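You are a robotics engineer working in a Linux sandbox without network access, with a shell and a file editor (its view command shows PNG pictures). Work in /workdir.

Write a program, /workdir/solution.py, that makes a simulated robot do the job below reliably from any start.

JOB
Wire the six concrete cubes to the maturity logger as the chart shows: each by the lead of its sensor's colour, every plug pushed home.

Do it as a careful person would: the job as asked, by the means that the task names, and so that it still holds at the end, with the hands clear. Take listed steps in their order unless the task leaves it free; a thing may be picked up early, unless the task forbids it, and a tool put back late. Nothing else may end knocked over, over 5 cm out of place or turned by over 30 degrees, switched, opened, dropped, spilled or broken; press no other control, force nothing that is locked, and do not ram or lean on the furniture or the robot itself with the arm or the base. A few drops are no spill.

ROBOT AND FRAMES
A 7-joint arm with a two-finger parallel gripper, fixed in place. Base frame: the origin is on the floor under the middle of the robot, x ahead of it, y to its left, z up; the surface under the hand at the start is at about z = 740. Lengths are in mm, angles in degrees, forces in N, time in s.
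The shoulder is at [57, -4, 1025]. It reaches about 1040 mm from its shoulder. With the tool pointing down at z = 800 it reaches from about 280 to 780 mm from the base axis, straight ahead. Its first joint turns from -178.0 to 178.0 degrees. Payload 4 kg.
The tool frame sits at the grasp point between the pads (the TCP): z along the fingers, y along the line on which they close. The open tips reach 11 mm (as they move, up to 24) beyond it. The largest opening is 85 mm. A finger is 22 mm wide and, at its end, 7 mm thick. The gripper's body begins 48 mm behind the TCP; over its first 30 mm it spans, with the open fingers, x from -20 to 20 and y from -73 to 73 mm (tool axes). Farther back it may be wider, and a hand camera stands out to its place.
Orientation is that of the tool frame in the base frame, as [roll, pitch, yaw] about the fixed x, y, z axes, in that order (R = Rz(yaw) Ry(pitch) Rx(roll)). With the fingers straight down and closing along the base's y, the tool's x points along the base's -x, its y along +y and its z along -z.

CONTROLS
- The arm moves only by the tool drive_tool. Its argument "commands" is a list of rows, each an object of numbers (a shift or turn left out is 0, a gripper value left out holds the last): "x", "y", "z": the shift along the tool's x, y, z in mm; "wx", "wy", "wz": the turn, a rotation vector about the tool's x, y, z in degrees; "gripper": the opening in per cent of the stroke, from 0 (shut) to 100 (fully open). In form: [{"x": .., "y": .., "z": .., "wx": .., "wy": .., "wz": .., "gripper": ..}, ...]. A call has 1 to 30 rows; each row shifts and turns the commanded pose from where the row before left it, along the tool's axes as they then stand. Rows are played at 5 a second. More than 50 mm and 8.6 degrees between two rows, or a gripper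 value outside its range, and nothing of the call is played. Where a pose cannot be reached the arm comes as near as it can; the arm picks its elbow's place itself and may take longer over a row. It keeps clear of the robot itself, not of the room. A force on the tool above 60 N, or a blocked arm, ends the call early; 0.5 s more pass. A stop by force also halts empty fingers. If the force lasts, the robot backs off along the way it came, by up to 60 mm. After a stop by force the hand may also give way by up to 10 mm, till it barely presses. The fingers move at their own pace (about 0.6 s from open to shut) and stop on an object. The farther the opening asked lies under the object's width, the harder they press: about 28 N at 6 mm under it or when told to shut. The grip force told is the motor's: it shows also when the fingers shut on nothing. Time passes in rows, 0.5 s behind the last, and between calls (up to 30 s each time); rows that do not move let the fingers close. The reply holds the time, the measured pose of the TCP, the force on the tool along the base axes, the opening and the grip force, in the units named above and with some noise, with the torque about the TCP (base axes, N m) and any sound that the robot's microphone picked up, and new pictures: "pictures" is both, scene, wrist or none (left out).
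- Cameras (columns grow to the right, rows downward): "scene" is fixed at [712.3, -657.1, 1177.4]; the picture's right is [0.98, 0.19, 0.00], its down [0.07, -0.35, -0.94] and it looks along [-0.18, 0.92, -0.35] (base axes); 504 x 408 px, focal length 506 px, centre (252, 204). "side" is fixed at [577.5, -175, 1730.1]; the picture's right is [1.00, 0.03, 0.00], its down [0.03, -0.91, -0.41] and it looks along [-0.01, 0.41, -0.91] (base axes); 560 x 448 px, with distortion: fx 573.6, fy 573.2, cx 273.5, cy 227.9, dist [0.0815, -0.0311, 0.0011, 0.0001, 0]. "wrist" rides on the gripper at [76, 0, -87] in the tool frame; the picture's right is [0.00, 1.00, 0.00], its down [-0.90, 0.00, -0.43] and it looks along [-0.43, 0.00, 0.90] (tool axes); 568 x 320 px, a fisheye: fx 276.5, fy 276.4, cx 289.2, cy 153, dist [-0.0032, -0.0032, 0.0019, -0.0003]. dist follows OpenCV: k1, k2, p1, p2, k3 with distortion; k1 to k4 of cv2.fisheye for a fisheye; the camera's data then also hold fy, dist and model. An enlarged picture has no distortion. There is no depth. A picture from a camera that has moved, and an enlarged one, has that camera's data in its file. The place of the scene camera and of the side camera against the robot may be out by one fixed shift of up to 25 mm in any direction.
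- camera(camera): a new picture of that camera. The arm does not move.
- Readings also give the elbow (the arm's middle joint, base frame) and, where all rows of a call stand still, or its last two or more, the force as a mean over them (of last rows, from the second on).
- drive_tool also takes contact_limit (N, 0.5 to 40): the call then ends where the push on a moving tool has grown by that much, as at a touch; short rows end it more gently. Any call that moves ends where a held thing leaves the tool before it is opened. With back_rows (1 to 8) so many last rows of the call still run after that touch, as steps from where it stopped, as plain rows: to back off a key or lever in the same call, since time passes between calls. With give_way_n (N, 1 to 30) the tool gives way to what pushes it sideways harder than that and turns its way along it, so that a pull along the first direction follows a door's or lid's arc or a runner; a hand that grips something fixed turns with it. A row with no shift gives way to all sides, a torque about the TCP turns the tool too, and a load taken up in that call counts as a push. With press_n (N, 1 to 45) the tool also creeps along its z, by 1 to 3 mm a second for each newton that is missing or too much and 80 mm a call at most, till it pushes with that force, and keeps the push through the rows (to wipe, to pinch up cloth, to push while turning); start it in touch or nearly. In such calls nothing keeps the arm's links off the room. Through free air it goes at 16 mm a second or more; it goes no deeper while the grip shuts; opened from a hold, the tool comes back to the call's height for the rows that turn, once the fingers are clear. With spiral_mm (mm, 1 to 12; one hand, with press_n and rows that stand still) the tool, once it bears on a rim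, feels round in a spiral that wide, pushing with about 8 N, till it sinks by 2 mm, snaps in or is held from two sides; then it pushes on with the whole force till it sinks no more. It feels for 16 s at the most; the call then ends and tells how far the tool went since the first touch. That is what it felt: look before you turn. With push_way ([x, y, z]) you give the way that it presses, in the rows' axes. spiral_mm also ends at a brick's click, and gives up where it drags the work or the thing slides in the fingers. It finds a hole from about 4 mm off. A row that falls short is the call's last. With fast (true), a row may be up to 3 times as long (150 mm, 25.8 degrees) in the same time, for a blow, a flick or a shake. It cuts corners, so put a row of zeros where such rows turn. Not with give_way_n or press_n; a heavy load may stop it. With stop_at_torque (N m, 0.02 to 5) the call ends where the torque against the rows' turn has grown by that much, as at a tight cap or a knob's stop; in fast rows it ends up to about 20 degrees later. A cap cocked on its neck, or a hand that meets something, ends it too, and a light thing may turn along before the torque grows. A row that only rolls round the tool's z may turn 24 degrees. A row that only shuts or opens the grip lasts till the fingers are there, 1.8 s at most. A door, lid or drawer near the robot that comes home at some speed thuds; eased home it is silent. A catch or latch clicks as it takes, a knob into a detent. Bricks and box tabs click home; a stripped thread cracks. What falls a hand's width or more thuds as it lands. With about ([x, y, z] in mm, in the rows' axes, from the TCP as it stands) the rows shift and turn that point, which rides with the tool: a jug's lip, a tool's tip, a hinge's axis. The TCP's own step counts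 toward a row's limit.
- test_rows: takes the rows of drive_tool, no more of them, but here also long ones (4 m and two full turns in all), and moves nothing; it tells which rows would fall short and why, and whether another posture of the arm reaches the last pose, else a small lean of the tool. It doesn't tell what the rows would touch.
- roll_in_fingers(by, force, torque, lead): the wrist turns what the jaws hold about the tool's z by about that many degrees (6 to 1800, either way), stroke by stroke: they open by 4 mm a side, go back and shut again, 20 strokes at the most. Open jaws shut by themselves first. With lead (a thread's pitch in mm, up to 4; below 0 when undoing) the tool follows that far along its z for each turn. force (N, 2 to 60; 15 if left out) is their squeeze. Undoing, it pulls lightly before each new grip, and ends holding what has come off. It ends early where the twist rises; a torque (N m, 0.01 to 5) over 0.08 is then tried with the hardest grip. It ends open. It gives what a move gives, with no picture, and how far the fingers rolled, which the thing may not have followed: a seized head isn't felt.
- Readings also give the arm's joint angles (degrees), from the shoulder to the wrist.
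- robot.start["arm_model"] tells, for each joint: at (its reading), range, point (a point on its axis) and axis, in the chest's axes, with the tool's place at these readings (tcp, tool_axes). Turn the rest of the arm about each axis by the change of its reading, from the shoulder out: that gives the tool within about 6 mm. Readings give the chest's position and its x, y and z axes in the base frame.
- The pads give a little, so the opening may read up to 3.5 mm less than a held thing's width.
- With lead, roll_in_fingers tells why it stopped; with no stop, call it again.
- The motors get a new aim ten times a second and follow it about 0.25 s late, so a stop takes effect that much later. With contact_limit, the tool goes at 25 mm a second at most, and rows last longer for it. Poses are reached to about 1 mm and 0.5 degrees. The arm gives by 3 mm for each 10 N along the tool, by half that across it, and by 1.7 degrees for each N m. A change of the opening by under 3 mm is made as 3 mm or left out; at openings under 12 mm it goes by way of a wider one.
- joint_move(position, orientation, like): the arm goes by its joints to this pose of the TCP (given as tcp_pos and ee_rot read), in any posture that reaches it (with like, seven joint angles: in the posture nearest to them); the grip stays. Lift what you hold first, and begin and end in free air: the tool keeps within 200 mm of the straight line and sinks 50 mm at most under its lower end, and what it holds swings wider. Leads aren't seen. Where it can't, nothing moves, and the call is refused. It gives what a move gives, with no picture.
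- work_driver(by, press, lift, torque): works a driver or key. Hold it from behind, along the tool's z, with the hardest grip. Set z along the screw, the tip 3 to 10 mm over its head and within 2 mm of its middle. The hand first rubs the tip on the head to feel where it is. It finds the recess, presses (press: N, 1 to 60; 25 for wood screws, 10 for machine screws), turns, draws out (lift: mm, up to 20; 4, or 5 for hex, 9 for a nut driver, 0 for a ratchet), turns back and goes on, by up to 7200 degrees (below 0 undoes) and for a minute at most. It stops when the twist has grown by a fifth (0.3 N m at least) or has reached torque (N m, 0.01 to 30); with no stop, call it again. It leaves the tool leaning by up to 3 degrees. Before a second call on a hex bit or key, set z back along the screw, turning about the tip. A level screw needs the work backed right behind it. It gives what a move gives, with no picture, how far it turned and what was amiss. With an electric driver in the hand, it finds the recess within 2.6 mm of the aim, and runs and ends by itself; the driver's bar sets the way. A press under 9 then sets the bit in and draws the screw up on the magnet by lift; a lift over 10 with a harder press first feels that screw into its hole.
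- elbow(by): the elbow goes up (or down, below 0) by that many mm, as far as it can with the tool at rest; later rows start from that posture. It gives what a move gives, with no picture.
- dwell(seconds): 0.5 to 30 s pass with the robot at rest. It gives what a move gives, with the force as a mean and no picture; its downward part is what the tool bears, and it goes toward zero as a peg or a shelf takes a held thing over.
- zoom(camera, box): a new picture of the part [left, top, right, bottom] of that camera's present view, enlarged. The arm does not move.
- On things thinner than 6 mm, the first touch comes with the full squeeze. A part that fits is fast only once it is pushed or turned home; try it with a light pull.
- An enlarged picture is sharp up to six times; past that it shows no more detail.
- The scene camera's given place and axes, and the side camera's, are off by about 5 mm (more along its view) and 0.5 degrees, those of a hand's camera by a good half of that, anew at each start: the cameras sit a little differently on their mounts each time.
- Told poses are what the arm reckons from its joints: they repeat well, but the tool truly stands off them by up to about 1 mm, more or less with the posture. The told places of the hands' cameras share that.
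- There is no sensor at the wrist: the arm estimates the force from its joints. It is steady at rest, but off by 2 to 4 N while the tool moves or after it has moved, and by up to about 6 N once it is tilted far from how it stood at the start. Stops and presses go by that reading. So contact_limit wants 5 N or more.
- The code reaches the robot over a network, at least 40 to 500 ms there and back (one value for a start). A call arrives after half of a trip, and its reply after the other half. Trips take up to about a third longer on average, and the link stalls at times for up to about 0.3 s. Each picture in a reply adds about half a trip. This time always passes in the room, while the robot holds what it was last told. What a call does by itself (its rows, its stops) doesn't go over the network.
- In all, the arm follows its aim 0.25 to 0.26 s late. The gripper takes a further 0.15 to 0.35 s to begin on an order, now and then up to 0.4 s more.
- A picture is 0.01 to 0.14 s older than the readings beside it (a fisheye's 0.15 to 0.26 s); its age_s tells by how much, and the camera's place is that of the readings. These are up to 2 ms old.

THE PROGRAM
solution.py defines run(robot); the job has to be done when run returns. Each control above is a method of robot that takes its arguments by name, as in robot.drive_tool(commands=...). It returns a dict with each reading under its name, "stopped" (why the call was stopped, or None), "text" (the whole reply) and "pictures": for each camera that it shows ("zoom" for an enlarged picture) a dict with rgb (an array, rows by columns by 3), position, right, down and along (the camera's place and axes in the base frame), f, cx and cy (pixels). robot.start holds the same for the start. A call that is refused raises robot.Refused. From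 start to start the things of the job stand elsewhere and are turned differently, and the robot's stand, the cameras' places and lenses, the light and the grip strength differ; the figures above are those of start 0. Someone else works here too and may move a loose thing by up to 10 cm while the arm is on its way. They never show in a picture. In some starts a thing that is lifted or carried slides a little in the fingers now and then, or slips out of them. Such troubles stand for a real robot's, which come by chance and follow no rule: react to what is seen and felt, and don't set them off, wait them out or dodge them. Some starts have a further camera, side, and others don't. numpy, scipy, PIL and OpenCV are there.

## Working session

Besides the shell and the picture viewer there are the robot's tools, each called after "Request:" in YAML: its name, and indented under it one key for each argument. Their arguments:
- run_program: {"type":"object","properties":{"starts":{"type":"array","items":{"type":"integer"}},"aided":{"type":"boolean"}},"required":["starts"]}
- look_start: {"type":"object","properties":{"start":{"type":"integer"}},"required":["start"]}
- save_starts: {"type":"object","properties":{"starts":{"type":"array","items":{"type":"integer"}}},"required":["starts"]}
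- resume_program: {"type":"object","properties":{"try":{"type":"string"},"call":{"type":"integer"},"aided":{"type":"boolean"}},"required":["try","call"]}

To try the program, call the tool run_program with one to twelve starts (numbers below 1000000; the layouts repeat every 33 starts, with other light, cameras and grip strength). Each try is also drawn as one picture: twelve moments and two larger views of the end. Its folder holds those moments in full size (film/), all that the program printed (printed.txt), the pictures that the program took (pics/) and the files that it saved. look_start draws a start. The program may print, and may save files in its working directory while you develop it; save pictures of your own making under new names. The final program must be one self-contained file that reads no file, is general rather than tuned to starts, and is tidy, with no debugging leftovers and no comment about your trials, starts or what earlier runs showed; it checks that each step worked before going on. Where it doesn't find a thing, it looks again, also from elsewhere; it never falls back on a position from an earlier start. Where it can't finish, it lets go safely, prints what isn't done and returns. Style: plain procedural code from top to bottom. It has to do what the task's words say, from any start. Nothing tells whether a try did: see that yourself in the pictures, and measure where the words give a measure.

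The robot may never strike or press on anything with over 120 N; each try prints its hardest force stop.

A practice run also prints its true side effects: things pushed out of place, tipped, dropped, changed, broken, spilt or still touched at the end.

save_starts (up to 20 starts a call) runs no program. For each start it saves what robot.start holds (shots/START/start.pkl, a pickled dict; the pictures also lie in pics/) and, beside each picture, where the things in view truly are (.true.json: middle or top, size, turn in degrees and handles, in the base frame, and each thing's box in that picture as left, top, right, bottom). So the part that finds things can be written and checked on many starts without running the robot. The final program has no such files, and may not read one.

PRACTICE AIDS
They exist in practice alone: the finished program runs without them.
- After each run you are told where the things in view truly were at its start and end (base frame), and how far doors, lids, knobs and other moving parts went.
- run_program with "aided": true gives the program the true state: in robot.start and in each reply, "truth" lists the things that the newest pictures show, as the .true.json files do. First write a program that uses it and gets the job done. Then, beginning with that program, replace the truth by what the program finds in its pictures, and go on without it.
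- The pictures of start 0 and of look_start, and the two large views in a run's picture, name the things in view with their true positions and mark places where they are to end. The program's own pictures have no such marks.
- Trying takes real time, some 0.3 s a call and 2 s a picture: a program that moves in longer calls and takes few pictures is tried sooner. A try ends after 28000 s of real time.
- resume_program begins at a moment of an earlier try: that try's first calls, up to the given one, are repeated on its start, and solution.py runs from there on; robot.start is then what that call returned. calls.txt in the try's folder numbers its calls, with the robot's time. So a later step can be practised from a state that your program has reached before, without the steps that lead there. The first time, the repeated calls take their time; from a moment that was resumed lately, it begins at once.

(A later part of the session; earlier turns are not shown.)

```bash
cd /workdir; cat dev/p3*.py dev/p5*.py dev/p6*.py
```

```text
# ---------------------------------------------------------------- colours and outlines

def ramp(value, low, high):
    return np.clip((value - low) / (high - low), 0, 1)


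def colour_shares(rgb, usual):
    """How much each pixel looks like each lead colour, and like black; 'usual' is the bench's brightness."""
    hue, saturation, value = np.moveaxis(cv2.cvtColor(rgb.astype(np.float32), cv2.COLOR_RGB2HSV), -1, 0)
    lit = ramp(value / usual, 0.3, 0.45)
    shares = {name: lit * ramp(np.abs(wrap(hue - own)), width + 8, width) * ramp(saturation, pale, pale + 0.12)
              for name, (own, width, pale) in HUES.items()}
    yellowness = (rgb[..., :2].min(-1) - np.float32(rgb[..., 2])) / usual
    shares["yellow"] *= ramp(yellowness - np.median(yellowness[value > 0.7 * usual]), 0.1, 0.24)
    shares["white"] = ramp(saturation, 0.17, 0.09) * ramp(value / usual, 0.7, 0.9)
    shares["black"] = ramp(value / usual, 0.62, 0.42) * ramp(saturation, 0.55, 0.4)
    return shares


def edge_directions(colours):
    """For each pixel the doubled angle of its edge, as a complex number of size 1 where the edge is clear."""
    colours = cv2.GaussianBlur(np.log(colours + 20), (0, 0), 0.8)
    slope = np.nan_to_num(np.gradient(colours, axis=1) - 1j * np.gradient(colours, axis=0))
    return (slope ** 2).sum(2) / ((np.abs(slope) ** 2).sum(2) + 6e-4)


def outline_match(edges, outline, normals):
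    """How well an outline, given in pixels to the right and up, fits at each pixel."""
    reach = int(np.abs(outline).max()) + 2
    kernel = np.zeros((2 * reach + 1,) * 2, complex)
    columns, rows = np.round(outline[:, :2] * [1, -1]).astype(int).T + reach
    np.add.at(kernel, (rows, columns), np.exp(2j * np.radians(normals)) / len(outline))
    return (cv2.filter2D(edges.real.copy(), -1, kernel.real.copy(), borderType=cv2.BORDER_CONSTANT)
            + cv2.filter2D(edges.imag.copy(), -1, kernel.imag.copy(), borderType=cv2.BORDER_CONSTANT))


def peaks(score, least, apart):
    """The rows and columns of a map's peaks, the highest first."""
    score = score.astype(np.float32)
    rows, columns = np.nonzero((score >= cv2.dilate(score, np.ones((apart, apart)))) & (score > least))
    order = np.argsort(-score[rows, columns])
    return rows[order], columns[order]


# ---------------------------------------------------------------- seeing the cubes

def sensors_in(picture, near, half):
    """The sensors round a place: discs with a dark hole. Each has its score, place and colour."""
    grid = top_grid(np.array([*near[:2], SENSOR_TOP]), half, 1.0)
    colours = sample(picture, grid)
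    around = np.arange(0, 360, 3.0)
    disc = outline_match(edge_directions(colours), SENSOR_RADIUS * level(around), around)
    value = np.nan_to_num(colours.max(2))
    hole = 1 - cv2.erode(value, np.ones((5, 5))) / (cv2.blur(value, (17, 17)) + 1)
    score = disc * (0.6 + 0.4 * ramp(hole, 0.1, 0.35))
    found = []
    for row, column in zip(*peaks(score, 0.4, 41)):
        face = grid[row, column] + level(around)[:, None] * np.arange(8, 16)[:, None]
        rgb = np.nanmedian(sample(picture, face), (0, 1))
        found.append({"score": score[row, column], "place": grid[row, column], "rgb": rgb})
    return found


def colour_misfits(rgb):
    """How far a colour is from each lead colour."""
    hue, saturation, _ = cv2.cvtColor(np.float32([[rgb]]), cv2.COLOR_RGB2HSV)[0, 0]
    misfits = {name: abs(wrap(hue - own)) / 30 + 2 * ramp(saturation, 0.25, 0.05) for name, (own, _, _) in HUES.items()}
    misfits["white"] = 8 * saturation
    return np.array([misfits[name] for name in COLOURS])


def cube_under(picture, sensor, angle):
    """The obstacle that the cube under a sensor makes, found by the edges of its top."""
    grid = top_grid(np.array([*sensor[:2], CUBE_TOP]), 95, 1.0)
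    edges = edge_directions(sample(picture, grid))
    best = (-1.0, None, None)
    for facing in angle + np.arange(-44, 45, 2.0):
        normals = np.repeat(facing + np.arange(4) * 90, 45)
        outline = CUBE_SIDE / 2 * level(normals) + np.tile(np.arange(-44, 45, 2), 4)[:, None] * level(normals + 90)
        score = outline_match(edges, outline, normals)[75:116, 75:116]
        if score.max() > best[0]:
            best = (score.max(), grid[75:116, 75:116].reshape(-1, 3)[score.argmax()], facing)
    return block(best[1] - UP * CUBE_SIDE / 2, best[2], [CUBE_SIDE] * 3)


def hole_near(picture, near, leeway):
    """The socket's dark hole near a place, and how well it matches."""
    step, reach = 0.2, 35
    grid = top_grid(near, leeway + reach * step, step)
    value = np.nan_to_num(sample(picture, grid).max(2))
    dark = np.hypot(*np.mgrid[-reach:reach + 1, -reach:reach + 1]) * step < HOLE_RADIUS
    match = cv2.matchTemplate(-value, cv2.GaussianBlur(dark.astype(np.float32), (0, 0), 2), cv2.TM_CCOEFF_NORMED)
    return grid[reach:-reach, reach:-reach].reshape(-1, 3)[match.argmax()], match.max()


# ---------------------------------------------------------------- seeing the plugs

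def patch(back, front, inner, outer):
    """Points [along, across] on both sides of a plug's axis."""
    across = np.arange(inner, outer + 0.1)
    return np.stack(np.meshgrid(np.arange(back, front + 0.1), np.r_[-across, across]), -1).reshape(-1, 2)


PLUG_PATTERN = {"barrel": patch(BARREL_BACK + 1, BARREL_FRONT - 1, 0.5, 5),
                "beside": np.vstack([patch(BARREL_BACK, BARREL_FRONT, 7, 9), patch(BARREL_FRONT + 1, BARREL_FRONT + 4, 3, 7),
                                     patch(BARREL_BACK - 4, BARREL_BACK - 1, 0.5, 7)]),
                "boot": patch(BOOT_END + 2, BARREL_BACK - 1, 0.5, 2),
                "beside boot": patch(BOOT_END, BARREL_BACK - 2, 6, 8)}


def plug_score(mean_over, own, black):
    """How much like a plug something is, from the means of two maps over the parts of the pattern."""
    body = mean_over(own, "barrel") - mean_over(own, "beside")
    boot = mean_over(black, "boot") - 0.6 * mean_over(black, "beside boot")
    return body * (0.5 + 0.5 * np.clip(boot, 0, 1))


def shares_of(picture):
    return colour_shares(picture["rgb"], np.percentile(picture["rgb"].max(2), 65))


def score_at(picture, own, black, place, pin):
    """The score for a plug at a place, with its pin along a direction."""
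    across = np.cross(pin, place - picture["position"])
    axes = np.array([pin, across / np.linalg.norm(across)])
    return plug_score(lambda image, part: np.nan_to_num(sample(picture, place + PLUG_PATTERN[part][None] @ axes, image)).mean(),
                      own, black)


def plugs_in(picture, colour, near, half):
    """The plugs of a colour that lie level round a place, the clearest first."""
    shares = shares_of(picture)
    if colour != "white":
        gleam = int(5 * picture["f"] / np.linalg.norm(near - picture["position"])) * 2 + 1
        closed = cv2.morphologyEx(np.float32(shares[colour]), cv2.MORPH_CLOSE, cv2.getStructuringElement(cv2.MORPH_ELLIPSE, (gleam, gleam)))
        shares[colour] = np.where(picture["rgb"].max(2) > 235, closed, shares[colour])
    grid = top_grid(near, half, 1.0)
    own, black = (np.nan_to_num(sample(picture, grid, shares[name])) for name in (colour, "black"))
    headings = np.arange(0, 360, 10.0)
    scores = []
    for way in headings:
        def mean_over(image, part):
            columns, rows = np.round(PLUG_PATTERN[part] @ level(np.array([way, way + 90]))[:, :2] * [1, -1]).astype(int).T + 28
            kernel = np.zeros((57, 57), np.float32)
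            np.add.at(kernel, (rows, columns), 1 / len(rows))
            return cv2.filter2D(image, -1, kernel, borderType=cv2.BORDER_CONSTANT)
        scores.append(plug_score(mean_over, own, black))

    found = []
    for row, column in list(zip(*peaks(np.max(scores, 0), 0.2, 15)))[:5]:
        start = np.array([*grid[row, column, :2], headings[np.argmax([score[row, column] for score in scores])]])
        fit = minimize(lambda p: -score_at(picture, shares[colour], shares["black"], np.array([*p[:2], near[2]]), level(p[2])),
                       start, method="Nelder-Mead",
                       options={"initial_simplex": start + np.diag([1.0, 1.0, 4.0, 0.0])[:, :3], "xatol": 0.1, "fatol": 0.01})
        found.append({"colour": colour, "score": -fit.fun, "place": np.array([*fit.x[:2], near[2]]), "heading": fit.x[2]})
    return sorted(found, key=lambda plug: -plug["score"])


def grip_seen(picture, pose, held):
    """How a plug sits in the fingers now, by its barrel's two rims: it may have slid along or swung between the pads."""
    slide, swing = combinations(np.arange(-16, 12.1, 0.2), np.arange(-24, 24.1))
    pins = Rotation.from_euler("y", swing[:, None], degrees=True).apply(held["pin"])
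    middles = held["middle"] - 9 * held["pin"] + (9 + slide[:, None]) * pins
    colours = cv2.GaussianBlur(np.log(picture["rgb"] + np.float32(20)), (0, 0), 1.2)
    edges = np.sqrt(np.linalg.norm(np.gradient(colours, axis=0), axis=2))
    around = np.radians(np.arange(-50, 51, 10))[:, None]
    arcs = np.sin(around) * [0, 1, 0] + np.cos(around) * np.cross([0, 1, 0], pins)[:, None]

    def edge_at(along, radius):
        rims = (middles + along * pins)[:, None] + radius * arcs
        return np.nan_to_num(sample(picture, rims @ hand_axes(pose).T + pose[:3], edges)).mean(1)

    score = (edge_at(BARREL_FRONT - 0.3, PLUG_RADIUS) - edge_at(BARREL_FRONT - 2.5, PLUG_RADIUS) / 2
             + edge_at(BARREL_BACK + 0.9, BOOT_RADIUS) - edge_at(BARREL_BACK + 4, PLUG_RADIUS) / 2)
    best = np.argmax(score - 0.004 * np.abs(slide) - 0.004 * np.abs(swing))
    held["fit"] = (round(slide[best], 1), round(swing[best]), round(score[best], 2))  # DEV
    if score[best] < 0.62:
        return held
    if abs(swing[best]) < 6:
        return dict(held, middle=held["middle"] + slide[best] * held["pin"])
    return dict(held, middle=middles[best], pin=pins[best])


# ---------------------------------------------------------------- the survey

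def find_logger(job):
    """Find the logger, set the bench's frame by it and measure the hand camera's mounting error."""
    around = [520 * level(way) + UP * LOGGER_TOP for way in (0.0, 35.0, -35.0, 70.0, -70.0)]
    for place in orange_places(job["robot"].start["pictures"].values())[:3] + around:
        place = place + 50 * level(heading(place))
        score, middle, angle = socket_row(look_at(job, place, 380, 300), place, 260, np.arange(0, 180, 1.5))
        if score > 0.7:
            break
    else:
        return False
    if level(angle + 90) @ (middle - job["arm"]["shoulder"]) < 0:
        angle += 180
    place_logger(job, middle, angle)
    bearing = heading(middle - job["arm"]["shoulder"])
    views = ((0, 0, 330), (-100, 0, 230), (-50, -20, 240), (0, 35, 260), (50, -20, 240), (100, 0, 230))
    sightings = [ring_sighting(look_at(job, middle, distance, 110, slope, bearing + turn), middle, angle)
                 for turn, slope, distance in views]
    job["camera error"], middle, angle = fit_logger(sightings, middle, angle)
    place_logger(job, middle, angle)
    log(job, "logger", score, middle, angle, job["camera error"], [len(s[1]) for s in sightings], to_bench(job, job["arm"]["shoulder"]))  # DEV
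    return True


def place_logger(job, middle, angle):
    job.update(origin=middle * [1, 1, 0], angle=angle, bench=np.c_[level(angle), level(angle + 90), UP])
    job["obstacles"].update(logger=bench_block(job, [-106, -50, BENCH_Z], [106, 50, LOGGER_TOP]),
                            feet=bench_block(job, [-12, -70, BENCH_Z], [12, 70, BENCH_Z + 7]),
                            wall=bench_block(job, [-900, -900, 0], [-610, 900, 2000]))
    job["walls"] = [POST, job["obstacles"]["wall"]]
    job["obstacles"]["cubes"] = bench_block(job, [-520, -60, BENCH_Z], [520, 70, SENSOR_TOP])


def place_cube(job, colour, picture, sensor):
    job["sensors"][colour] = hole_near(picture, sensor, 4)[0]
    job["obstacles"][colour, "cube"] = cube_under(picture, job["sensors"][colour], job["angle"])
    job["obstacles"][colour, "sensor"] = block(job["sensors"][colour] - 8 * UP, job["angle"], [34, 34, 16])


def find_cubes(job):
    """Find the six sensors, tell their colours apart and note where their cubes stand."""
    seen = []
    for along, away, slope in ((-300, 10, 0), (300, 10, 0), (-220, 30, 20), (220, 30, 20), (-420, 60, 10), (420, 60, 10)):
        place = from_bench(job, [along, away, SENSOR_TOP])
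        picture = look_at(job, place, 320, 220, slope, job["angle"] + 90)
        for sensor in sensors_in(picture, place, 240):
            if sensor["score"] > 0.55 and hole_near(picture, sensor["place"], 4)[1] > 0.8:
                if all(np.linalg.norm(sensor["place"] - other["place"]) > 50 for other in seen):
                    seen.append(dict(sensor, picture=picture))
        if len(seen) >= 6:
            seen = sorted(seen, key=lambda sensor: -sensor["score"])[:6]
            for sensor, colour in zip(*linear_sum_assignment([colour_misfits(sensor["rgb"]) for sensor in seen])):
                place_cube(job, COLOURS[colour], seen[sensor]["picture"], seen[sensor]["place"])
            del job["obstacles"]["cubes"]
            log(job, "cubes", {c: to_bench(job, p)[:2].round().tolist() for c, p in job["sensors"].items()})  # DEV
            return True
    return False


def find_cube_again(job, colour):
    """Look for a sensor round the place where it last stood."""
    place = job["sensors"][colour]
    for slope in (0, 25):
        picture = look_at(job, place, 300, 190, slope, job["angle"] + 90)
        for sensor in sensors_in(picture, place, 150):
            if sensor["score"] > 0.45 and COLOURS[colour_misfits(sensor["rgb"]).argmin()] == colour:
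                log(job, " cube again", sensor["score"], sensor["place"] - place)  # DEV
                place_cube(job, colour, picture, sensor["place"])
                return


def find_chart(job):
    """Read the chart and note where it stands."""
    for along, distance, slope in ((0, 440, 55), (-120, 400, 60), (120, 400, 60), (0, 550, 50), (0, 360, 65)):
        place = from_bench(job, [along, 410, BENCH_Z + 130])
        found = read_chart(look_at(job, place, distance, 280, slope, job["angle"] + 90), job["angle"])
        if found:
            job["channels"], stand = found
            centre = on_chart(stand, 0.0, CHART_SIZE[1] / 2)
            job["obstacles"]["chart"] = block(centre + 40 * level(stand[2] + 90) - 23 * UP, stand[2],
                                              [CHART_SIZE[0] + 10, 100, CHART_SIZE[1] + 10], CHART_LEAN)
            log(job, "chart", job["channels"], to_bench(job, [*stand[:2], 0]))  # DEV
            return True
    return False
```

```bash
cd /workdir; cat dev/p7*.py
```

```text
# ---------------------------------------------------------------- taking a plug

def lead_masks(picture, grid):
    """For each colour, where its lead shows on a grid of points."""
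    shares = {name: np.nan_to_num(sample(picture, grid, share)) for name, share in shares_of(picture).items()}
    disc = cv2.getStructuringElement(cv2.MORPH_ELLIPSE, (17, 17))
    shares["white"] = cv2.morphologyEx(shares["white"], cv2.MORPH_TOPHAT, disc)
    return [cv2.morphologyEx(np.uint8(shares[name] > 0.5), cv2.MORPH_OPEN, np.ones((2, 2))) for name in COLOURS]


def crossings(picture, centre, half):
    """For each two colours, how often the first one's lead lies on the second one's, which then seems to end beside it."""
    masks = lead_masks(picture, top_grid(np.array([*centre[:2], BENCH_Z + 3]), half, 1.0))
    for mask in masks:
        _, labels, stats, _ = cv2.connectedComponentsWithStats(mask)
        mask[np.hypot(stats[:, cv2.CC_STAT_WIDTH], stats[:, cv2.CC_STAT_HEIGHT])[labels] < 24] = 0
    near = [cv2.dilate(mask, np.ones((3, 3))) for mask in masks]
    downs, rights = np.mgrid[-12:13, -12:13]
    disc = np.hypot(downs, rights) < 12.5
    counts = np.zeros((len(masks), len(masks)))
    for under, mask in enumerate(masks):
        area, *sums = (cv2.filter2D(np.float32(mask), -1, np.float32(disc * part)) for part in (1, downs, rights))
        inward = np.array(sums) / np.maximum(area, 1)
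        for row, column in zip(*peaks(mask * np.hypot(*inward) * (area < 90), 4.0, 9)):
            beyond = np.array([[row], [column]]) - inward[:, row, column, None] * [0.4, 0.8, 1.2, 1.6, 2.0]
            rows, columns = np.clip(np.round(beyond).astype(int), 0, len(mask) - 1)
            counts[:, under] += [over != under and other[rows, columns].any() for over, other in enumerate(near)]
    return counts / 2


def clutter_map(picture, centre, half, own=None):
    """A map of where leads lie on the bench, leaving out one plug's own outline."""
    grid = top_grid(np.array([*centre[:2], BENCH_Z + 3]), half, 1.0)
    taken, unseen = np.any(lead_masks(picture, grid), 0), np.isnan(sample(picture, grid)[..., 0])
    if own is not None:
        shown = at_height(picture, project(picture, own["place"]), BENCH_Z + 3)
        along, across = np.moveaxis((grid - shown) @ level(np.array([own["heading"], own["heading"] + 90])).T, -1, 0)
        taken &= (np.abs(along) > 30) | (np.abs(across) > PLUG_RADIUS + 2)
    gaps = cv2.distanceTransform((~taken & ~unseen).astype(np.uint8), cv2.DIST_L2, 5)
    return {"corner": grid[0, 0], "gaps": gaps}


def gaps_at(clutter, points):
    """How far points are from the nearest lead."""
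    index = np.round((points[..., :2] - clutter["corner"][:2]) * [1, -1]).astype(int)
    inside = ((index >= 0) & (index < len(clutter["gaps"]))).all(-1)
    index = np.clip(index, 0, len(clutter["gaps"]) - 1)
    return clutter["gaps"][index[..., 1], index[..., 0]] * inside


def pad_corners(opening):
    return np.array([(x, y, PAD_END) for x in (-PAD_HALF, PAD_HALF) for y in (-opening / 2 - 6, opening / 2 + 6)])


def grasp_poses(place, facing, tilt, roll, opening):
    """Poses with the pads' lower ends round a place and just touching the bench."""
    facing, tilt, roll = np.broadcast_arrays(facing, tilt, roll)
    pinch = np.stack([-8 * np.clip(tilt / 25, -1, 1), 0 * tilt, 0 * tilt + PAD_END - 4], -1)
    poses = pose_with(pinch, place, facing, tilt, roll)
    poses[..., 2] += BENCH_Z - in_base(poses, pad_corners(opening))[..., 2].min(-1)
    return poses


def crowding(clutter, poses, opening):
    """The share of the fingers' way down and inwards that runs over a lead."""
    along, across = combinations(np.arange(-10, 11, 4), np.arange(7, opening / 2 + 8, 2.5))
    ways = level(poses[:, 3:4] + [0, 90])
    middles = in_base(poses, pad_corners(0))
    weights = np.exp(-(middles[..., 2:] - middles[..., 2:].min(1, keepdims=True)) / 8)
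    middles = (middles * weights).sum(1) / weights.sum(1)
    points = middles[:, None] + np.c_[np.r_[along, along], np.r_[across, -across]] @ ways
    return (gaps_at(clutter, points) < 1).mean(1)


def reachable(job, poses, spare):
    """Which poses the arm can take and also come down to from above."""
    return spare_at(job, poses, [0, HOVER]).max(1) > spare


def habit(job, poses):
    """A cost that favours the grasp over which the hand already stands, and shuns those like one that failed."""
    cost = 12.0 * (miss(job, shifted(poses, UP * HOVER)) > 70)
    for failed in job["failed"]:
        apart = np.linalg.norm(poses[:, :3] - failed[:3], axis=1) + 0.4 * np.abs(wrap(poses[:, 3:] - failed[3:])).sum(1)
        cost += 4 * np.maximum(20 - apart, 0)
    return cost


def plugging_grasp(job, plug, clutter):
    """The grasp from behind in which a plug can be pushed home, if there is reach and room for it."""
    turn, behind = combinations([0, -8, 8, -16, 16], [9, 7.5, 11])
    poses = grasp_poses(plug["place"] - behind[:, None] * level(plug["heading"]), plug["heading"] + turn, PICK_TILT, 0, OPENING)
    crowd, room = crowding(clutter, poses, OPENING), hand_room(job, poses, OPENING)
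    good = reachable(job, poses, 3) & (room > 4) & (crowd < 0.04)
    cost = np.abs(turn) + 2 * np.abs(behind - 9) + 300 * crowd + np.maximum(12 - room, 0) + habit(job, poses)
    good &= cost < 60
    if not good.any():
        return None
    return {"pose": poses[good][cost[good].argmin()], "opening": OPENING, "plugging": True, "cost": cost[good].min(), "height": 1.2}


def fetching_grasp(job, plug, clutter):
    """Any grasp in which a plug can be moved to a better place; held upright, the pads can stay above the leads beside it."""
    best = None
    for opening, turns in ((18, [0]), (OPENING, [0, -10, 10]), (32, [-20, 20, -30, 30]), (40, [-40, 40])):
        turn, about, tilt, roll, behind = combinations(turns, [0, 180], np.arange(-30, 56, 10), np.arange(-21, 22, 7), [9, 3, -4, -9])
        poses = grasp_poses(plug["place"] - behind[:, None] * level(plug["heading"]),
                            plug["heading"] + turn + about, tilt, roll, opening)
        cost = 50 + 0.02 * turn ** 2 + 0.12 * roll ** 2 + 0.1 * np.abs(tilt - 15) + 0.3 * np.abs(behind - 3) + 4 * (opening < OPENING)
        cost += 15 * (about > 0)
        good = reachable(job, poses, 3)
        poses, cost, upright = poses[good], cost[good], ((np.abs(tilt) <= 10) & (roll == 0))[good]
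        if good.any():
            room, crowd = hand_room(job, poses, opening), crowding(clutter, poses, opening)
            cost += np.where(upright, 70, 200) * crowd + 2 * np.maximum(12 - room, 0) + 1000 * (room < 3) + habit(job, poses)
            pick = cost.argmin()
            if cost[pick] < (best["cost"] if best else 1000):
                best = {"pose": poses[pick], "opening": opening, "plugging": False, "cost": cost[pick],
                        "height": 3.6 if upright[pick] and crowd[pick] > 0.02 else 1.2}
    return best


def grasp_for(job, plug, picture):
    clutter = clutter_map(picture, plug["place"], 50, plug)
    return plug["score"] > 0.55 and plugging_grasp(job, plug, clutter) or fetching_grasp(job, plug, clutter)


def hidden(job, picture, place):
    """Whether something that stands on the bench is between the camera and a place."""
    line = np.linspace(place, picture["position"], 80)
    return room_for(line, 0.0, job["obstacles"].values()) < 0


def loose_plugs(job, picture, colour, near, half, least):
    """The plugs of a colour on the bench round a place, leaving out faint ones next to clear ones or found wrong before."""
    plugs = [plug for plug in plugs_in(picture, colour, np.array([*near[:2], PLUG_Z]), half)
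             if plug["score"] > least and not hidden(job, picture, plug["place"])
             and (plug["score"] > 0.7 or all(np.linalg.norm(plug["place"] - place) > 15 for place in job["mistaken"]))]
    return [plug for plug in plugs if plug["score"] > plugs[0]["score"] - 0.35]


def overview(job, view):
    along, away, distance = view[:3]
    place = from_bench(job, [along, away, PLUG_Z])
    picture = look_at(job, place, distance, 0.62 * distance)
    if view == SEARCH_VIEWS[0]:
        job["clutter"] = clutter_map(picture, place, 260)
    return picture, place, 0.7 * distance


def choose_plug(job, colour):
    """A loose plug of a colour and a grasp for it; of two, the one more hemmed in, as the other will be pulled about."""
    for view in SEARCH_VIEWS:
        picture, place, half = overview(job, view)
        plugs = loose_plugs(job, picture, colour, place, half, view[3])[:2]
        for plug in sorted(plugs, key=lambda plug: room_for(plug["place"][None], 0.0, job["obstacles"].values())):
            grasp = grasp_for(job, plug, picture)
            log(job, colour, [(round(p["score"], 2), to_bench(job, p["place"])[:2].round().tolist(), round(wrap(p["heading"] - job["angle"]))) for p in plugs], grasp and (round(grasp["cost"]), np.round(wrap(grasp["pose"][3:] - [plug["heading"], 0, 0])).tolist()))  # DEV
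            if grasp:
                return plug, grasp
    return None, None


def held_as(plug, pose):
    """A plug's middle and pin in the tool's frame once the fingers have shut on it at a pose."""
    axes = hand_axes(pose)
    along = np.cross([0, 1, 0], UP @ axes)
    along *= np.sign(along @ (level(plug["heading"]) @ axes)) / np.linalg.norm(along)
    return {"colour": plug["colour"], "middle": (plug["place"] - pose[:3]) @ axes * [1, 0, 1], "pin": along, "pose": pose}


def come_over(job, plug, grasp, hole):
    """Bring the open fingers over a plug and look again from there, till the grasp stands."""
    for _ in range(4):
        hover = shifted(grasp["pose"], UP * HOVER)
        later_costs = carrying_costs(job, held_as(plug, grasp["pose"]), hole) if grasp["plugging"] else 0.0
        set_fingers(job, max([OPENING] + [wide for wide in (36, 48, 60) if hand_room(job, hover, wide)[0] > 10]))
        if not travel(job, hover, onward=HOVER, later_costs=later_costs):
            job["failed"].append(grasp["pose"])
            break
        picture = close_up(job, plug["place"], 65)
        plugs = loose_plugs(job, picture, plug["colour"], plug["place"], 60, 0.36)
        log(job, " near", [(round(p["score"], 2), (p["place"] - plug["place"]).round(1)[:2].tolist(), round(wrap(p["heading"] - plug["heading"]))) for p in plugs])  # DEV
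        if not plugs:
            job["mistaken"].append(plug["place"])
            job["failed"].append(grasp["pose"])
            break
        plug, planned = min(plugs, key=lambda other: np.linalg.norm(other["place"] - plug["place"])), grasp
        grasp = grasp_for(job, plug, picture)
        if not grasp:
            break
        if miss(job, shifted(grasp["pose"], UP * HOVER)) < 70 and grasp["plugging"] <= planned["plugging"]:
            return plug, grasp
    return None, None


def take(job, plug, grasp):
    """Lower the fingers round a plug and pick it up. Tells how it is held, or None."""
    if go(job, shifted(grasp["pose"], UP * HOVER), opening=grasp["opening"]):
        go(job, shifted(grasp["pose"], UP * 16), step=20)
    return pick_up(job, plug, grasp)


def pick_up(job, plug, grasp):
    """Feel for the bench with the fingers round a plug, shut them and lift it. Tells how it is held, or None."""
    pose = grasp["pose"]
    if not job["reading"]["stopped"]:
        go(job, shifted(pose, UP * -3), step=2.5, contact_limit=6)
    touch, width = present_pose(job)[2] - pose[2], 0.0
    if touch < 8:
        go(job, shifted(pose, UP * (touch + (grasp["height"] if touch < 2.2 else 0.3))))
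        width = set_fingers(job, 0)
    log(job, " take", grasp["plugging"], "touch", touch, "width", width, "miss", miss(job, pose), "up", grasp["height"])  # DEV
    if not 9 < width < 26:
        job["failed"].append(pose)
        if plug["score"] < 0.7:
            job["mistaken"].append(plug["place"])
        let_go(job, grasp["opening"], UP * HOVER)
        return None
    held = dict(held_as(plug, present_pose(job)), firm=grasp["plugging"] and touch < 2.2 and width < 13.5)
    go(job, shifted(present_pose(job), UP * 35), step=15)
    if held["firm"] and holding(job):
        picture = close_up(job, in_base(present_pose(job), [held["middle"]])[0], 45)
        seen = grip_seen(picture, present_pose(job), held)
        log(job, " grip", held["fit"])  # DEV
        if np.linalg.norm(seen["middle"] - held["middle"]) > 7:
            held = dict(seen, firm=False)
    return held if holding(job) else None


def let_go(job, opening, away):
    set_fingers(job, opening)
    go(job, shifted(present_pose(job), away), step=15)


def free_spot(job, held, anchor):
    """The pose in which to lay a held plug down so that it can be taken from behind, and how it will then lie."""
    taken = held["pose"]
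    place, way = in_base(taken, [held["middle"]])[0], heading(hand_axes(taken) @ held["pin"])
    along, away, turn = combinations(np.arange(-260, 261, 20), np.arange(90, 291, 20), np.arange(-180, 180, 15))
    spots = from_bench(job, np.c_[along, away, 0 * turn + PLUG_Z])
    poses = pose_with(held["middle"], spots, taken[3] + turn, taken[4], taken[5])
    poses[:, 2] = taken[2]
    cost = 0.08 * np.linalg.norm(spots - place, axis=1) + 0.2 * np.abs(turn)
    gaps = gaps_at(job["clutter"], spots[:, None] + np.array([-25, -9, 5, 22])[:, None] * level(way + turn)[:, None])
    cost += 3 * np.maximum([15, 32, 25, 15] - gaps, 0).sum(1)
    if anchor is not None:
        cost += np.maximum(np.linalg.norm(spots - anchor, axis=1) - 350, 0)
    cheap = np.argsort(cost)[:3000]
    poses, spots, ways, cost = poses[cheap], spots[cheap], way + turn[cheap], cost[cheap]
    later = [grasp_poses(spots - 9 * level(ways), ways + off, PICK_TILT, 0, OPENING) for off in (0, -12, 12)]
    cost += 1000 * (spare_at(job, poses, [0, HOVER]).max(1) < 3) + 500 * ~reachable(job, later[0], 8)
    cost += sum(20 * ~reachable(job, grasps, 5) for grasps in later[1:])
    cheap = np.argsort(cost)[:600]
    cost = cost[cheap] + 20 * np.maximum(15 - hand_room(job, poses[cheap], 32), 0)
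    cost += sum(weight * np.maximum(15 - hand_room(job, grasps[cheap], OPENING), 0) for weight, grasps in zip((10, 1, 1), later))
    best = cheap[cost.argmin()]
    log(job, " spot", to_bench(job, spots[best])[:2], "turn", wrap(ways[best] - way), "cost", cost.min())  # DEV
    return poses[best], {"colour": held["colour"], "score": 1.0, "place": spots[best], "heading": ways[best]}


def swing_back(pose, plug):
    """The poses through which the hand swings round a lying plug, from one grasp to the grasp from behind."""
    parts = np.linspace(0.2, 1, 5)
    return grasp_poses(plug["place"] - 8 * level(plug["heading"]), plug["heading"],
                       pose[4] + parts * (PICK_TILT - pose[4]), pose[5] * (1 - parts), LOOSE_OPENING)


def lay_down(job, held, anchor, hole, may_swing):
    """Carry a held plug to a free spot, for a better grip. Tells how it is then held, or else how it should lie.

    Where the hand can swing round to the grasp from behind, the fingers only loosen, so that the lead can't turn the plug away.
    """
    pose, plug = free_spot(job, held, anchor)
    swing, later_costs = swing_back(pose, plug), 0.0
    spare = spare_along(job, [pose, *swing[2::2], shifted(swing[-1], UP * 35)])[0]
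    can_swing = may_swing and held["pin"][0] > 0 and spare.max() > 2 and hand_room(job, swing, LOOSE_OPENING).min() > 4
    if can_swing:
        later_costs = carrying_costs(job, held_as(plug, swing[-1]), hole) / 2 + 400 * (spare < 2) + 3 * np.maximum(8 - spare, 0)
    there = travel(job, shifted(pose, UP * 15), 800, 15, later_costs) and holding(job)
    if holding(job):
        now = present_pose(job)
        go(job, shifted(now, UP * (pose[2] + 0.5 - now[2])), step=4, contact_limit=8)
    log(job, " laid", there, miss(job, pose), job["reading"]["gripper_width"], "swing", can_swing)  # DEV
    if there and can_swing:
        set_fingers(job, LOOSE_OPENING)
        go(job, *shifted(swing, UP * 3), step=6)
        return pick_up(job, plug, {"pose": swing[-1], "opening": OPENING, "plugging": True, "height": 1.2}), None
    let_go(job, 28, UP * HOVER)
    return None, plug if there else None
```

```bash
cd /workdir; cat dev/p8*.py dev/p9*.py
```

```text
# ---------------------------------------------------------------- plugging in

def socket_place(job, colour, end):
    if end == "sensor":
        return job["sensors"][colour]
    return socket_places(from_bench(job, [0, 0, LOGGER_TOP]), job["angle"])[job["channels"][colour] - 1]


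def upright_at(held, hole, facing):
    """The poses with a held plug upright and its tip at a hole."""
    return pose_with(held["middle"] + PIN_TIP * held["pin"], hole, facing, -np.degrees(np.arctan2(held["pin"][0], held["pin"][2])))


def plugging_pose(job, held, hole):
    """The pose in which to put a held plug into a hole, with the hand on the side away from the leads if it can be."""
    facing = job["angle"] + np.arange(-180, 180, 5.0)
    poses = upright_at(held, hole, facing)
    spare = spare_at(job, poses, [-16, 30]).max(1)
    lowest = shifted(poses, UP * -14)
    room = hand_room(job, lowest, 18)
    cost = 0.2 * np.abs(wrap(facing - heading(hole - from_bench(job, [0, 600, 0])))) + habit(job, poses)
    cost += 2 * np.maximum(7 - spare, 0) + 2 * np.maximum(8 - room, 0) + 1000 * ((spare < 1.5) | (room < -1))
    cost += np.clip(5 - hand_room(job, lowest, 18, job["stems"].values()), 0, 15)
    return poses[cost.argmin()]


def carrying_costs(job, held, hole):
    """For each posture of the arm at a grasp, how much harder than from the best it is to carry the plug to a hole."""
    over_hole, lifted = shifted(plugging_pose(job, held, hole), UP * 30), shifted(held["pose"], UP * 35)
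    spare = spare_at(job, over_hole, [0, -45])[0]
    start_costs = np.maximum(14 - spare, 0) + 200 * np.maximum(2 - spare, 0)
    costs, _ = ways_to(job, over_hole, postures(job, over_hole)[0][0], start_costs, lifted, True, CARRY_HEIGHT, 35)
    return np.minimum(2 * (costs - costs.min()), 300)


def feel_for_hole(job, pose, pokes):
    """Set the pin down at one point after another round a pose till it sinks in; True if it did."""
    for along, across in pokes:
        aim, now = shifted(pose, along * level(pose[3]) + across * level(pose[3] + 90)), present_pose(job)
        go(job, shifted(now, UP * max(pose[2] + 3 - now[2], 2)), shifted(aim, UP * 4), step=12)
        go(job, shifted(aim, UP * -16), step=1.6, contact_limit=12)
        depth = pose[2] - present_pose(job)[2]
        log(job, " poke", along, across, "depth", depth, job["reading"]["gripper_width"])  # DEV
        if (along, across) == (0, 0) or depth > 5.8: close_up(job, in_base(pose, [[10, 0, 25]])[0], 40)  # DEV
        if not holding(job):
            break
        if depth > 5.8:
            return True
    return False


def set_in(job, held, end, blind):
    """Carry a held plug to its socket and stand it in the hole; 'blind' allows that where the hole doesn't show.

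    Tells the pose in which the fingers can then push on the plug's shoulder, or None.
    """
    hole = socket_place(job, held["colour"], end)
    pose = plugging_pose(job, held, hole)
    if not travel(job, shifted(pose, UP * 30), CARRY_HEIGHT, 45):
        log(job, " CARRY FAILED", job["reading"]["gripper_width"])  # DEV
        job["failed"].append(pose)
        return None
    for pokes in (POKES[:7], POKES):
        if not holding(job):
            break
        picture = close_up(job, hole + 35 * UP, 58)
        before = held  # DEV
        held = grip_seen(picture, present_pose(job), held)
        seen, match = hole_near(picture, hole, 4 if end == "logger" else 15)
        log(job, " hole", "facing", wrap(pose[3] - job["angle"]), match, (seen - hole) @ level(np.array([pose[3], pose[3] + 90])).T, "fit", before["fit"])  # DEV
        job["held"] = held  # DEV
        if match > 0.7 + 0.012 * np.linalg.norm(seen - hole):
            hole = seen
        elif not blind:
            break
        pose = upright_at(held, hole, pose[3])
        if go(job, shifted(pose, UP * 18)) and feel_for_hole(job, pose, pokes):
            now = present_pose(job)
            shoulder = in_base(now, [held["middle"] + BARREL_BACK * held["pin"]])[0]
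            return pose_with(PAD_CORNER, shoulder + 3 * UP, now[3], np.clip(now[4], -50, -30))
        go(job, shifted(pose, UP * 30), step=10)
    return None


def bear_down(job, clicks):
    """Push straight down harder and harder till a click is heard, seat the plug with one more push and ease off.

    A plug jams under a small sideways force and topples if the hand follows it far, so the hand gives way only a little.
    """
    pose = present_pose(job)
    ways = np.array([-UP, -level(pose[3]), -level(pose[3] + 90)])
    at_rest = np.array(note(job, job["robot"].dwell(seconds=0.5))["wrist_force"])

    def push_with(wanted, most):
        moved = ways @ (in_base(present_pose(job), [PAD_CORNER]) - in_base(pose, [PAD_CORNER]))[0]
        step = GIVE * (wanted + ways @ (job["reading"]["wrist_force"] - at_rest))
        step[1:] = np.clip(moved[1:] + step[1:], -1.5, 1.5) - moved[1:]
        step = np.clip(step, [-25, -3, -3], [most, 3, 3])
        shift = (step - [0, 0.1 * step[0], 0]) @ ways @ hand_axes(pose) / 3
        note(job, job["robot"].drive_tool(commands=[dict(zip("xyz", map(float, shift)))] * 3 + [{"x": 0.0}] * 3))
        log(job, "  bear", wanted, step, -ways @ (job["reading"]["wrist_force"] - at_rest), -ways @ (in_base(present_pose(job), [PAD_CORNER]) - in_base(pose, [PAD_CORNER]))[0], job["reading"]["gripper_width"], job["clicks"] - clicks, job["reading"]["stopped"] or "")  # DEV

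    for wanted in PUSHES:
        if job["clicks"] > clicks or job["reading"]["stopped"] or present_pose(job)[2] < pose[2] - 18:
            break
        push_with(wanted, 10)
    if job["clicks"] > clicks:
        push_with((26, 0, 0), 10)
    push_with((3, 0, 0), 0)


def push_home(job, pose, clicks):
    """Shut the fingers on the boot of a plug that stands in its socket and push it home. Tells whether they met it."""
    met, misses = False, 0
    for _ in range(4):
        set_fingers(job, 19)
        for _ in range(3):
            if miss(job, pose) > 2:
                go(job, pose, step=10)
        width = set_fingers(job, 0)
        log(job, " boot", width, (present_pose(job) - pose)[:3])  # DEV
        if width > 9:
            pose = shifted(pose, UP * 3)
        elif width > 2:
            met = True
            bear_down(job, clicks)
        else:
            met, misses, pose = False, misses + 1, shifted(pose, UP * -2.5)
        log(job, " push", width, "click", job["clicks"] - clicks)  # DEV
        close_up(job, in_base(pose, [PAD_CORNER])[0] - 13 * UP, 40)  # DEV
        if met and job["clicks"] > clicks or misses == 2:
            break
    return met


def note_plug(job, colour, end, stands):
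    """Add or remove the obstacles that a plug in a socket and its lead make."""
    hole = socket_place(job, colour, end)
    for kind, size in (("obstacles", [11, 11, 38]), ("stems", [8, 8, 90]), ("cables", [70, 70, 80])):
        job[kind].pop((colour, end, "plug"), None)
        if stands:
            job[kind][colour, end, "plug"] = block(hole + UP * size[2] / 2, job["angle"], size)


def hole_open(picture, hole):
    return hole_near(picture, hole, 6)[1] > 0.8


def finish_plug(job, colour, end, clicks):
    """Push a standing plug home and draw the hand back; it no longer counts as standing if it clicked or is gone."""
    pose, hole = job["standing"][colour, end], socket_place(job, colour, end)
    away = -45 * hand_axes(pose)[:, 2]
    if miss(job, pose) > 40:
        set_fingers(job, 30)
        if not travel(job, shifted(pose, away), onward=35):
            return
    met = push_home(job, pose, clicks)
    let_go(job, 20, away)
    if job["clicks"] > clicks:
        job["plugged"].add((colour, end))
    elif met and not hole_open(close_up(job, hole + 15 * UP, 50), hole):
        note_plug(job, colour, end, True)
        return
    del job["standing"][colour, end]
    note_plug(job, colour, end, job["clicks"] > clicks)


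def stand_plug(job, colour, end):
    """Find a loose plug of a colour and stand it in its socket, trying again where a step fails.

    Tells the pose in which to push on it, or None, and the count of clicks before it went in.
    """
    other = "sensor" if end == "logger" else "logger"
    anchor = socket_place(job, colour, other) if (colour, other, "plug") in job["obstacles"] else None
    held, laid, blind, in_doubt = None, None, end == "logger", False
    for _ in range(12):
        hole, clicks = socket_place(job, colour, end), job["clicks"]
        if held and held["firm"]:
            pose = set_in(job, held, end, blind)
            if pose is not None:
                return pose, clicks
            held = dict(held, firm=False) if holding(job) else None
            in_doubt = not blind
        elif held:
            held, laid = lay_down(job, held, anchor, hole, may_swing=not in_doubt)
        else:
            if in_doubt:
                find_cube_again(job, colour)
                blind, in_doubt = True, False
            if laid:
                pose = grasp_poses(laid["place"] - 9 * level(laid["heading"]), laid["heading"], PICK_TILT, 0, OPENING)
                plug, grasp, laid = laid, {"pose": pose, "plugging": True}, None
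            else:
                plug, grasp = choose_plug(job, colour)
                if not plug:
                    break
            plug, grasp = come_over(job, plug, grasp, hole)
            held = plug and take(job, plug, grasp)
    if held:
        lay_down(job, held, anchor, hole, may_swing=False)
    return None, job["clicks"]


def connect(job, colour, end):
    """Put a plug of a colour into the logger or the sensor and push it home."""
    job.update(failed=[], mistaken=[])
    log(job, "==", colour, end)  # DEV
    for _ in range(3):
        clicks = job["clicks"]
        if (colour, end) not in job["standing"]:
            pose, clicks = stand_plug(job, colour, end)
            if pose is None:
                return
            job["standing"][colour, end] = pose
        finish_plug(job, colour, end, clicks)
        if (colour, end) in job["plugged"] or (colour, end) in job["standing"]:
            return


def lead_order(job):
    """The colours in the order of work: a lead before those it lies on, and else the one nearest to the row first.

    A lead drawn out from under a loose one drags it along, and a far lead would come to lie on the nearer ones.
    """
    lies_on = np.zeros((len(COLOURS),) * 2, bool)
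    for along in (250, -250):
        place = from_bench(job, [along, 215, BENCH_Z])
        lies_on |= crossings(look_at(job, place, 370, 220, 0, job["angle"] + 90), place, 250) > 0
    picture, place, half = overview(job, SEARCH_VIEWS[0])
    aways = np.array([np.mean([to_bench(job, plug["place"])[1] for plug in loose_plugs(job, picture, colour, place, half, 0.5)] or [400])
                      for colour in COLOURS])
    drawbacks = 1000 * lies_on.T + np.maximum(aways[:, None] - aways, 0)
    order = min(permutations(range(len(COLOURS))), key=lambda order: np.triu(drawbacks[np.ix_(order, order)]).sum())
    log(job, "order", [COLOURS[i] for i in order], [COLOURS[i][0] + "/" + COLOURS[j][0] for i, j in zip(*np.nonzero(lies_on))])  # DEV
    return [COLOURS[index] for index in order]


def inspect(job):
    """Look along the row and strike every socket whose hole shows off the list of those that are done."""
    for along in (-315, 0, 315):
        picture = look_at(job, from_bench(job, [along, 20, CUBE_TOP]), 340, 200, 15)
        for colour, end in sorted(job["plugged"]):
            hole = socket_place(job, colour, end)
            if abs(to_bench(job, hole)[0] - along) < 180 and hole_open(picture, hole):
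                log(job, "DOUBT", colour, end)  # DEV
                if hole_open(look_at(job, hole, 220, 50, 35, job["angle"] + 90), hole):
                    log(job, "OPEN", colour, end)  # DEV
                    job["plugged"].remove((colour, end))
                    note_plug(job, colour, end, False)
        log(job, "moved", moved_cubes(job, picture, along))  # DEV


def run(robot):
    job = {"robot": robot, "reading": robot.start, "arm": arm_sizes(robot.start), "camera error": np.zeros(6), "clicks": 0,
           "obstacles": {}, "walls": [POST], "cables": {}, "stems": {}, "sensors": {}, "standing": {}, "plugged": set(),
           "failed": [], "mistaken": []}
    job["lens"] = lens_in_tool(job)
    for step, thing in ((find_logger, "logger"), (find_cubes, "six cubes"), (find_chart, "chart")):
        if not step(job):
            print(f"Nothing is wired: the {thing} could not be made out.")
            return
    job["first"] = dict(job["sensors"])  # DEV
    ends = left = [(colour, end) for colour in lead_order(job) for end in ("logger", "sensor")]
    for _ in range(2):
        for colour, end in left:
            connect(job, colour, end)
        inspect(job)
        left = [item for item in ends if item not in job["plugged"]]
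        if not left:
            break
    for colour, end in left:
        print(f"Not done: the {colour} lead is not home in its {end}.")
    print("plugged", len(job["plugged"]), "t", job["reading"]["t"])  # DEV


def log(job, *items):
    def short(v):
        if isinstance(v, (float, np.floating)): return '%.2f' % v
        if isinstance(v, np.ndarray): return str(np.round(v, 1).tolist())
        return str(v).replace('np.float64', '').replace('np.float32', '')
    with open('log.txt', 'a') as f:
        print('%.0f #%d' % (job['reading']['t'], job.get('n', 0)), *map(short, items), file=f)


def keep(job, picture):
    import pickle
    job['n'] = job.get('n', 0) + 1
    meta = {k: v for k, v in picture.items() if k != 'rgb'}
    state = {k: v for k, v in job.items() if k not in ('robot', 'reading', 'lens', 'clutter')}
    with open('meta.pkl', 'ab') as f:
        pickle.dump((job['n'], meta, present_pose(job), state), f)


def moved_cubes(job, picture, along):
    out = {}
    for colour, place in job["first"].items():
        if abs(to_bench(job, place)[0] - along) < 180:
            found = [s for s in sensors_in(picture, place, 90) if np.linalg.norm(s["place"] - place) < 80]
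            out[colour[0]] = round(np.linalg.norm(found[0]["place"] - place)) if found else None
    return out
```

```bash
cd /workdir; sed -n 320,385p dev/p1_core.py; cat dev/p4*.py | head -5; cat dev/sm.py dev/lg.sh dev/multi.py dev/rp.py dev/build.sh; ls; ls runs 2>/dev/null | tail
```

```text
    """The least gap between each set of balls and the obstacles."""
    gap = np.full(points.shape[:-2], np.inf)
    for centre, axes, half in blocks:
        beyond = np.abs((points - centre) @ axes) - half
        distance = np.linalg.norm(np.maximum(beyond, 0), axis=-1) + np.minimum(beyond.max(-1), 0)
        gap = np.minimum(gap, (distance - radii).min(-1))
    return gap


def hand_room(job, poses, opening, more=()):
    """For each pose, the hand's gap to the things on the bench and to the bench itself."""
    balls = hand_balls(opening)
    points = in_base(np.atleast_2d(poses), balls[:, :3])
    gap = room_for(points, balls[:, 3], [*job["obstacles"].values(), *more])
    behind_pads = balls[:, 2] < -15
    above_bench = (points[:, behind_pads, 2] - balls[behind_pads, 3]).min(1) - BENCH_Z
    return np.minimum(gap, above_bench)


def rough_room(job, poses):
    """For each pose, roughly the hand's gap to the bench, the things on it and the leads that stand up from them."""
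    return room_for(in_base(poses, ROUGH_HAND[:, :3]), ROUGH_HAND[:, 3], [*job["obstacles"].values(), *job["cables"].values(), BENCH])


def room_between(job, ones, others, count):
    """The hand's least gap while the joints move evenly from each of some postures to each of the others."""
    return rough_room(job, poses_at(job, np.linspace(ones, others, count).reshape(-1, 7))).reshape(count, -1).min(0)


def bench_block(job, low, high):
    """An obstacle between two corners given in the bench's frame."""
    return block(from_bench(job, np.add(low, high) / 2), job["angle"], np.subtract(high, low))


# ---------------------------------------------------------------- moving

def note(job, reading):
    job["reading"] = reading
    job["clicks"] += str(reading.get("heard")).count("snap")
    return reading


def line_of_poses(start, goal, step):
    change = goal - start
    change[3] = wrap(change[3])
    count = max(np.linalg.norm(change[:3]) / step, (np.linalg.norm(change[3:5]) + abs(change[5])) / 7.5, 1)
    return start + np.linspace(0, 1, int(np.ceil(count)) + 1)[1:, None] * change


def rows_through(start, poses):
    poses = np.vstack([start, poses])
    axes = hand_axes(poses)
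    back = axes[:-1].transpose(0, 2, 1)
    shifts = (back @ np.diff(poses[:, :3], axis=0)[:, :, None])[:, :, 0]
    turns = Rotation.from_matrix(back @ axes[1:]).as_rotvec(degrees=True)
    return [dict(zip(("x", "y", "z", "wx", "wy", "wz"), map(float, row))) for row in np.c_[shifts, turns]]


def miss(job, goal):
    """How far the hand is from poses, with a degree counted as 2 mm."""
    pose = present_pose(job)
    angle = Rotation.from_matrix(hand_axes(pose).T @ hand_axes(goal)).magnitude()
    return np.linalg.norm(pose[:3] - goal[..., :3], axis=-1) + 2 * np.degrees(angle)


def go(job, *goals, opening=None, step=40.0, **options):


# ---------------------------------------------------------------- reading the chart

def oblongs(mask):
import sys,glob,re
# sm.py RUN [starts]: one line for each connect
for run in sorted(glob.glob('/workdir/runs/%s_start*'%sys.argv[1].zfill(3))):
    s=run.split('start')[1]
    if len(sys.argv)>2 and s not in sys.argv[2:]: continue
    out='START '+s
    for ln,l in enumerate(open(run+'/log.txt'),1):
        l=l.replace(', ',',').replace('.0,',',').replace('.0]',']');w=l.split()
        k=w[2]
        if k=='==': out+='\n L%d %s %s%s:'%(ln,w[1],w[3][0],w[4][0].upper())
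        elif k in('red','green','blue','white','yellow','purple'): out+=' c'
        elif k=='near': out+=(' n0' if w[3]=='[]' else '')
        elif k=='take': out+=' %s'%('T' if w[3]=='True' else 'f')+('' if 9<float(w[7])<13.5 else '(w%s)'%w[7][:-1])+('(t%s)'%w[5][:-1] if float(w[5])>2.2 else '')
        elif k=='grip': out+='(%s)'%' '.join(w[3:]).replace('(','').replace(')','')
        elif k=='laid': out+='l' if w[3]=='True' else 'L!'
        elif k=='hole': out+=' H'+('' if float(w[5])>0.8 else '(m%s)'%w[5])
        elif k=='poke': out+='p' if float(w[6])<5.8 else 'P'
        elif k=='boot': out+=' b' if 2<float(w[3])<9 else ' B%s'%w[3][:-1]
        elif k=='bear': out+='.' if 'stopped' not in l else '!'
        elif k=='push': out+='*' if w[5]!='0' else '0'
        elif k in('way','spot','logger','cubes','chart'): pass
        else: out+=' <'+' '.join(w[2:])[:70]+'>'
    print(out)
#!/bin/bash
# lg.sh RUN START [from to]
sed -n "${3:-1},${4:-999}p" /workdir/runs/$(printf %03d $1)_start$2/log.txt | sed 's/\.0\([],)]\)/\1/g; s/((\([0-9.]*\)),/(\1,/g; s/, /,/g; s/stopped in row [0-9]*: //; s/; the commanded pose is now the measured one//' | cut -c1-220
import sys,glob,cv2,numpy as np
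from mont import mont
# multi.py RUN cols scale s:n-m ...
ims=[]
for a in sys.argv[4:]:
    s,r=a.split(':');run='/workdir/runs/%s_start%s'%(sys.argv[1].zfill(3),s)
    fs=sorted(glob.glob(run+'/pics/*zoom.png'),key=lambda f:int(f.split('/')[-1].split('_')[0]))
    for part in r.split(','):
        x,*y=part.split('-')
        for n in range(int(x),int(y[0] if y else x)+1):
            i=cv2.imread(fs[n-1]);cv2.putText(i,'%s#%d'%(s,n),(5,i.shape[0]-15),0,1.5,(255,0,255),3);ims.append(i)
mont(ims,'/workdir/dev/a.png',int(sys.argv[2]),float(sys.argv[3]))
from ds import *
def metas(run,s):
    d='/workdir/runs/%03d_start%s'%(run,s);f=open(d+'/meta.pkl','rb');M={}
    fs=sorted(glob.glob(d+'/pics/*zoom.png'),key=lambda f:int(f.split('/')[-1].split('_')[0]))
    try:
        while 1:
            n,meta,pose,st=pickle.load(f);M[n]=(meta,pose,st,fs[n-1])
    except EOFError: pass
    return M
def pic(M,n,corr=True):
    meta,pose,st,f=M[n];p=dict(meta,rgb=cv2.imread(f)[...,::-1].copy())
    return corrected(p,st['camera error']) if corr else p
#!/bin/bash
cd /workdir
if [ "$1" = final ]; then cat dev/p[1-8]_*.py | grep -v '# DEV$' > solution.py; else cat dev/p[1-9]_*.py > solution.py; fi
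python3 -c "import ast;ast.parse(open('solution.py').read())"; wc -l solution.py
dev
old
pics
runs
shots
solution.py
start0
020_start16
020_start17
020_start20
020_start21
020_start22
020_start23
020_start24
020_start25
020_start26
020_start27
```

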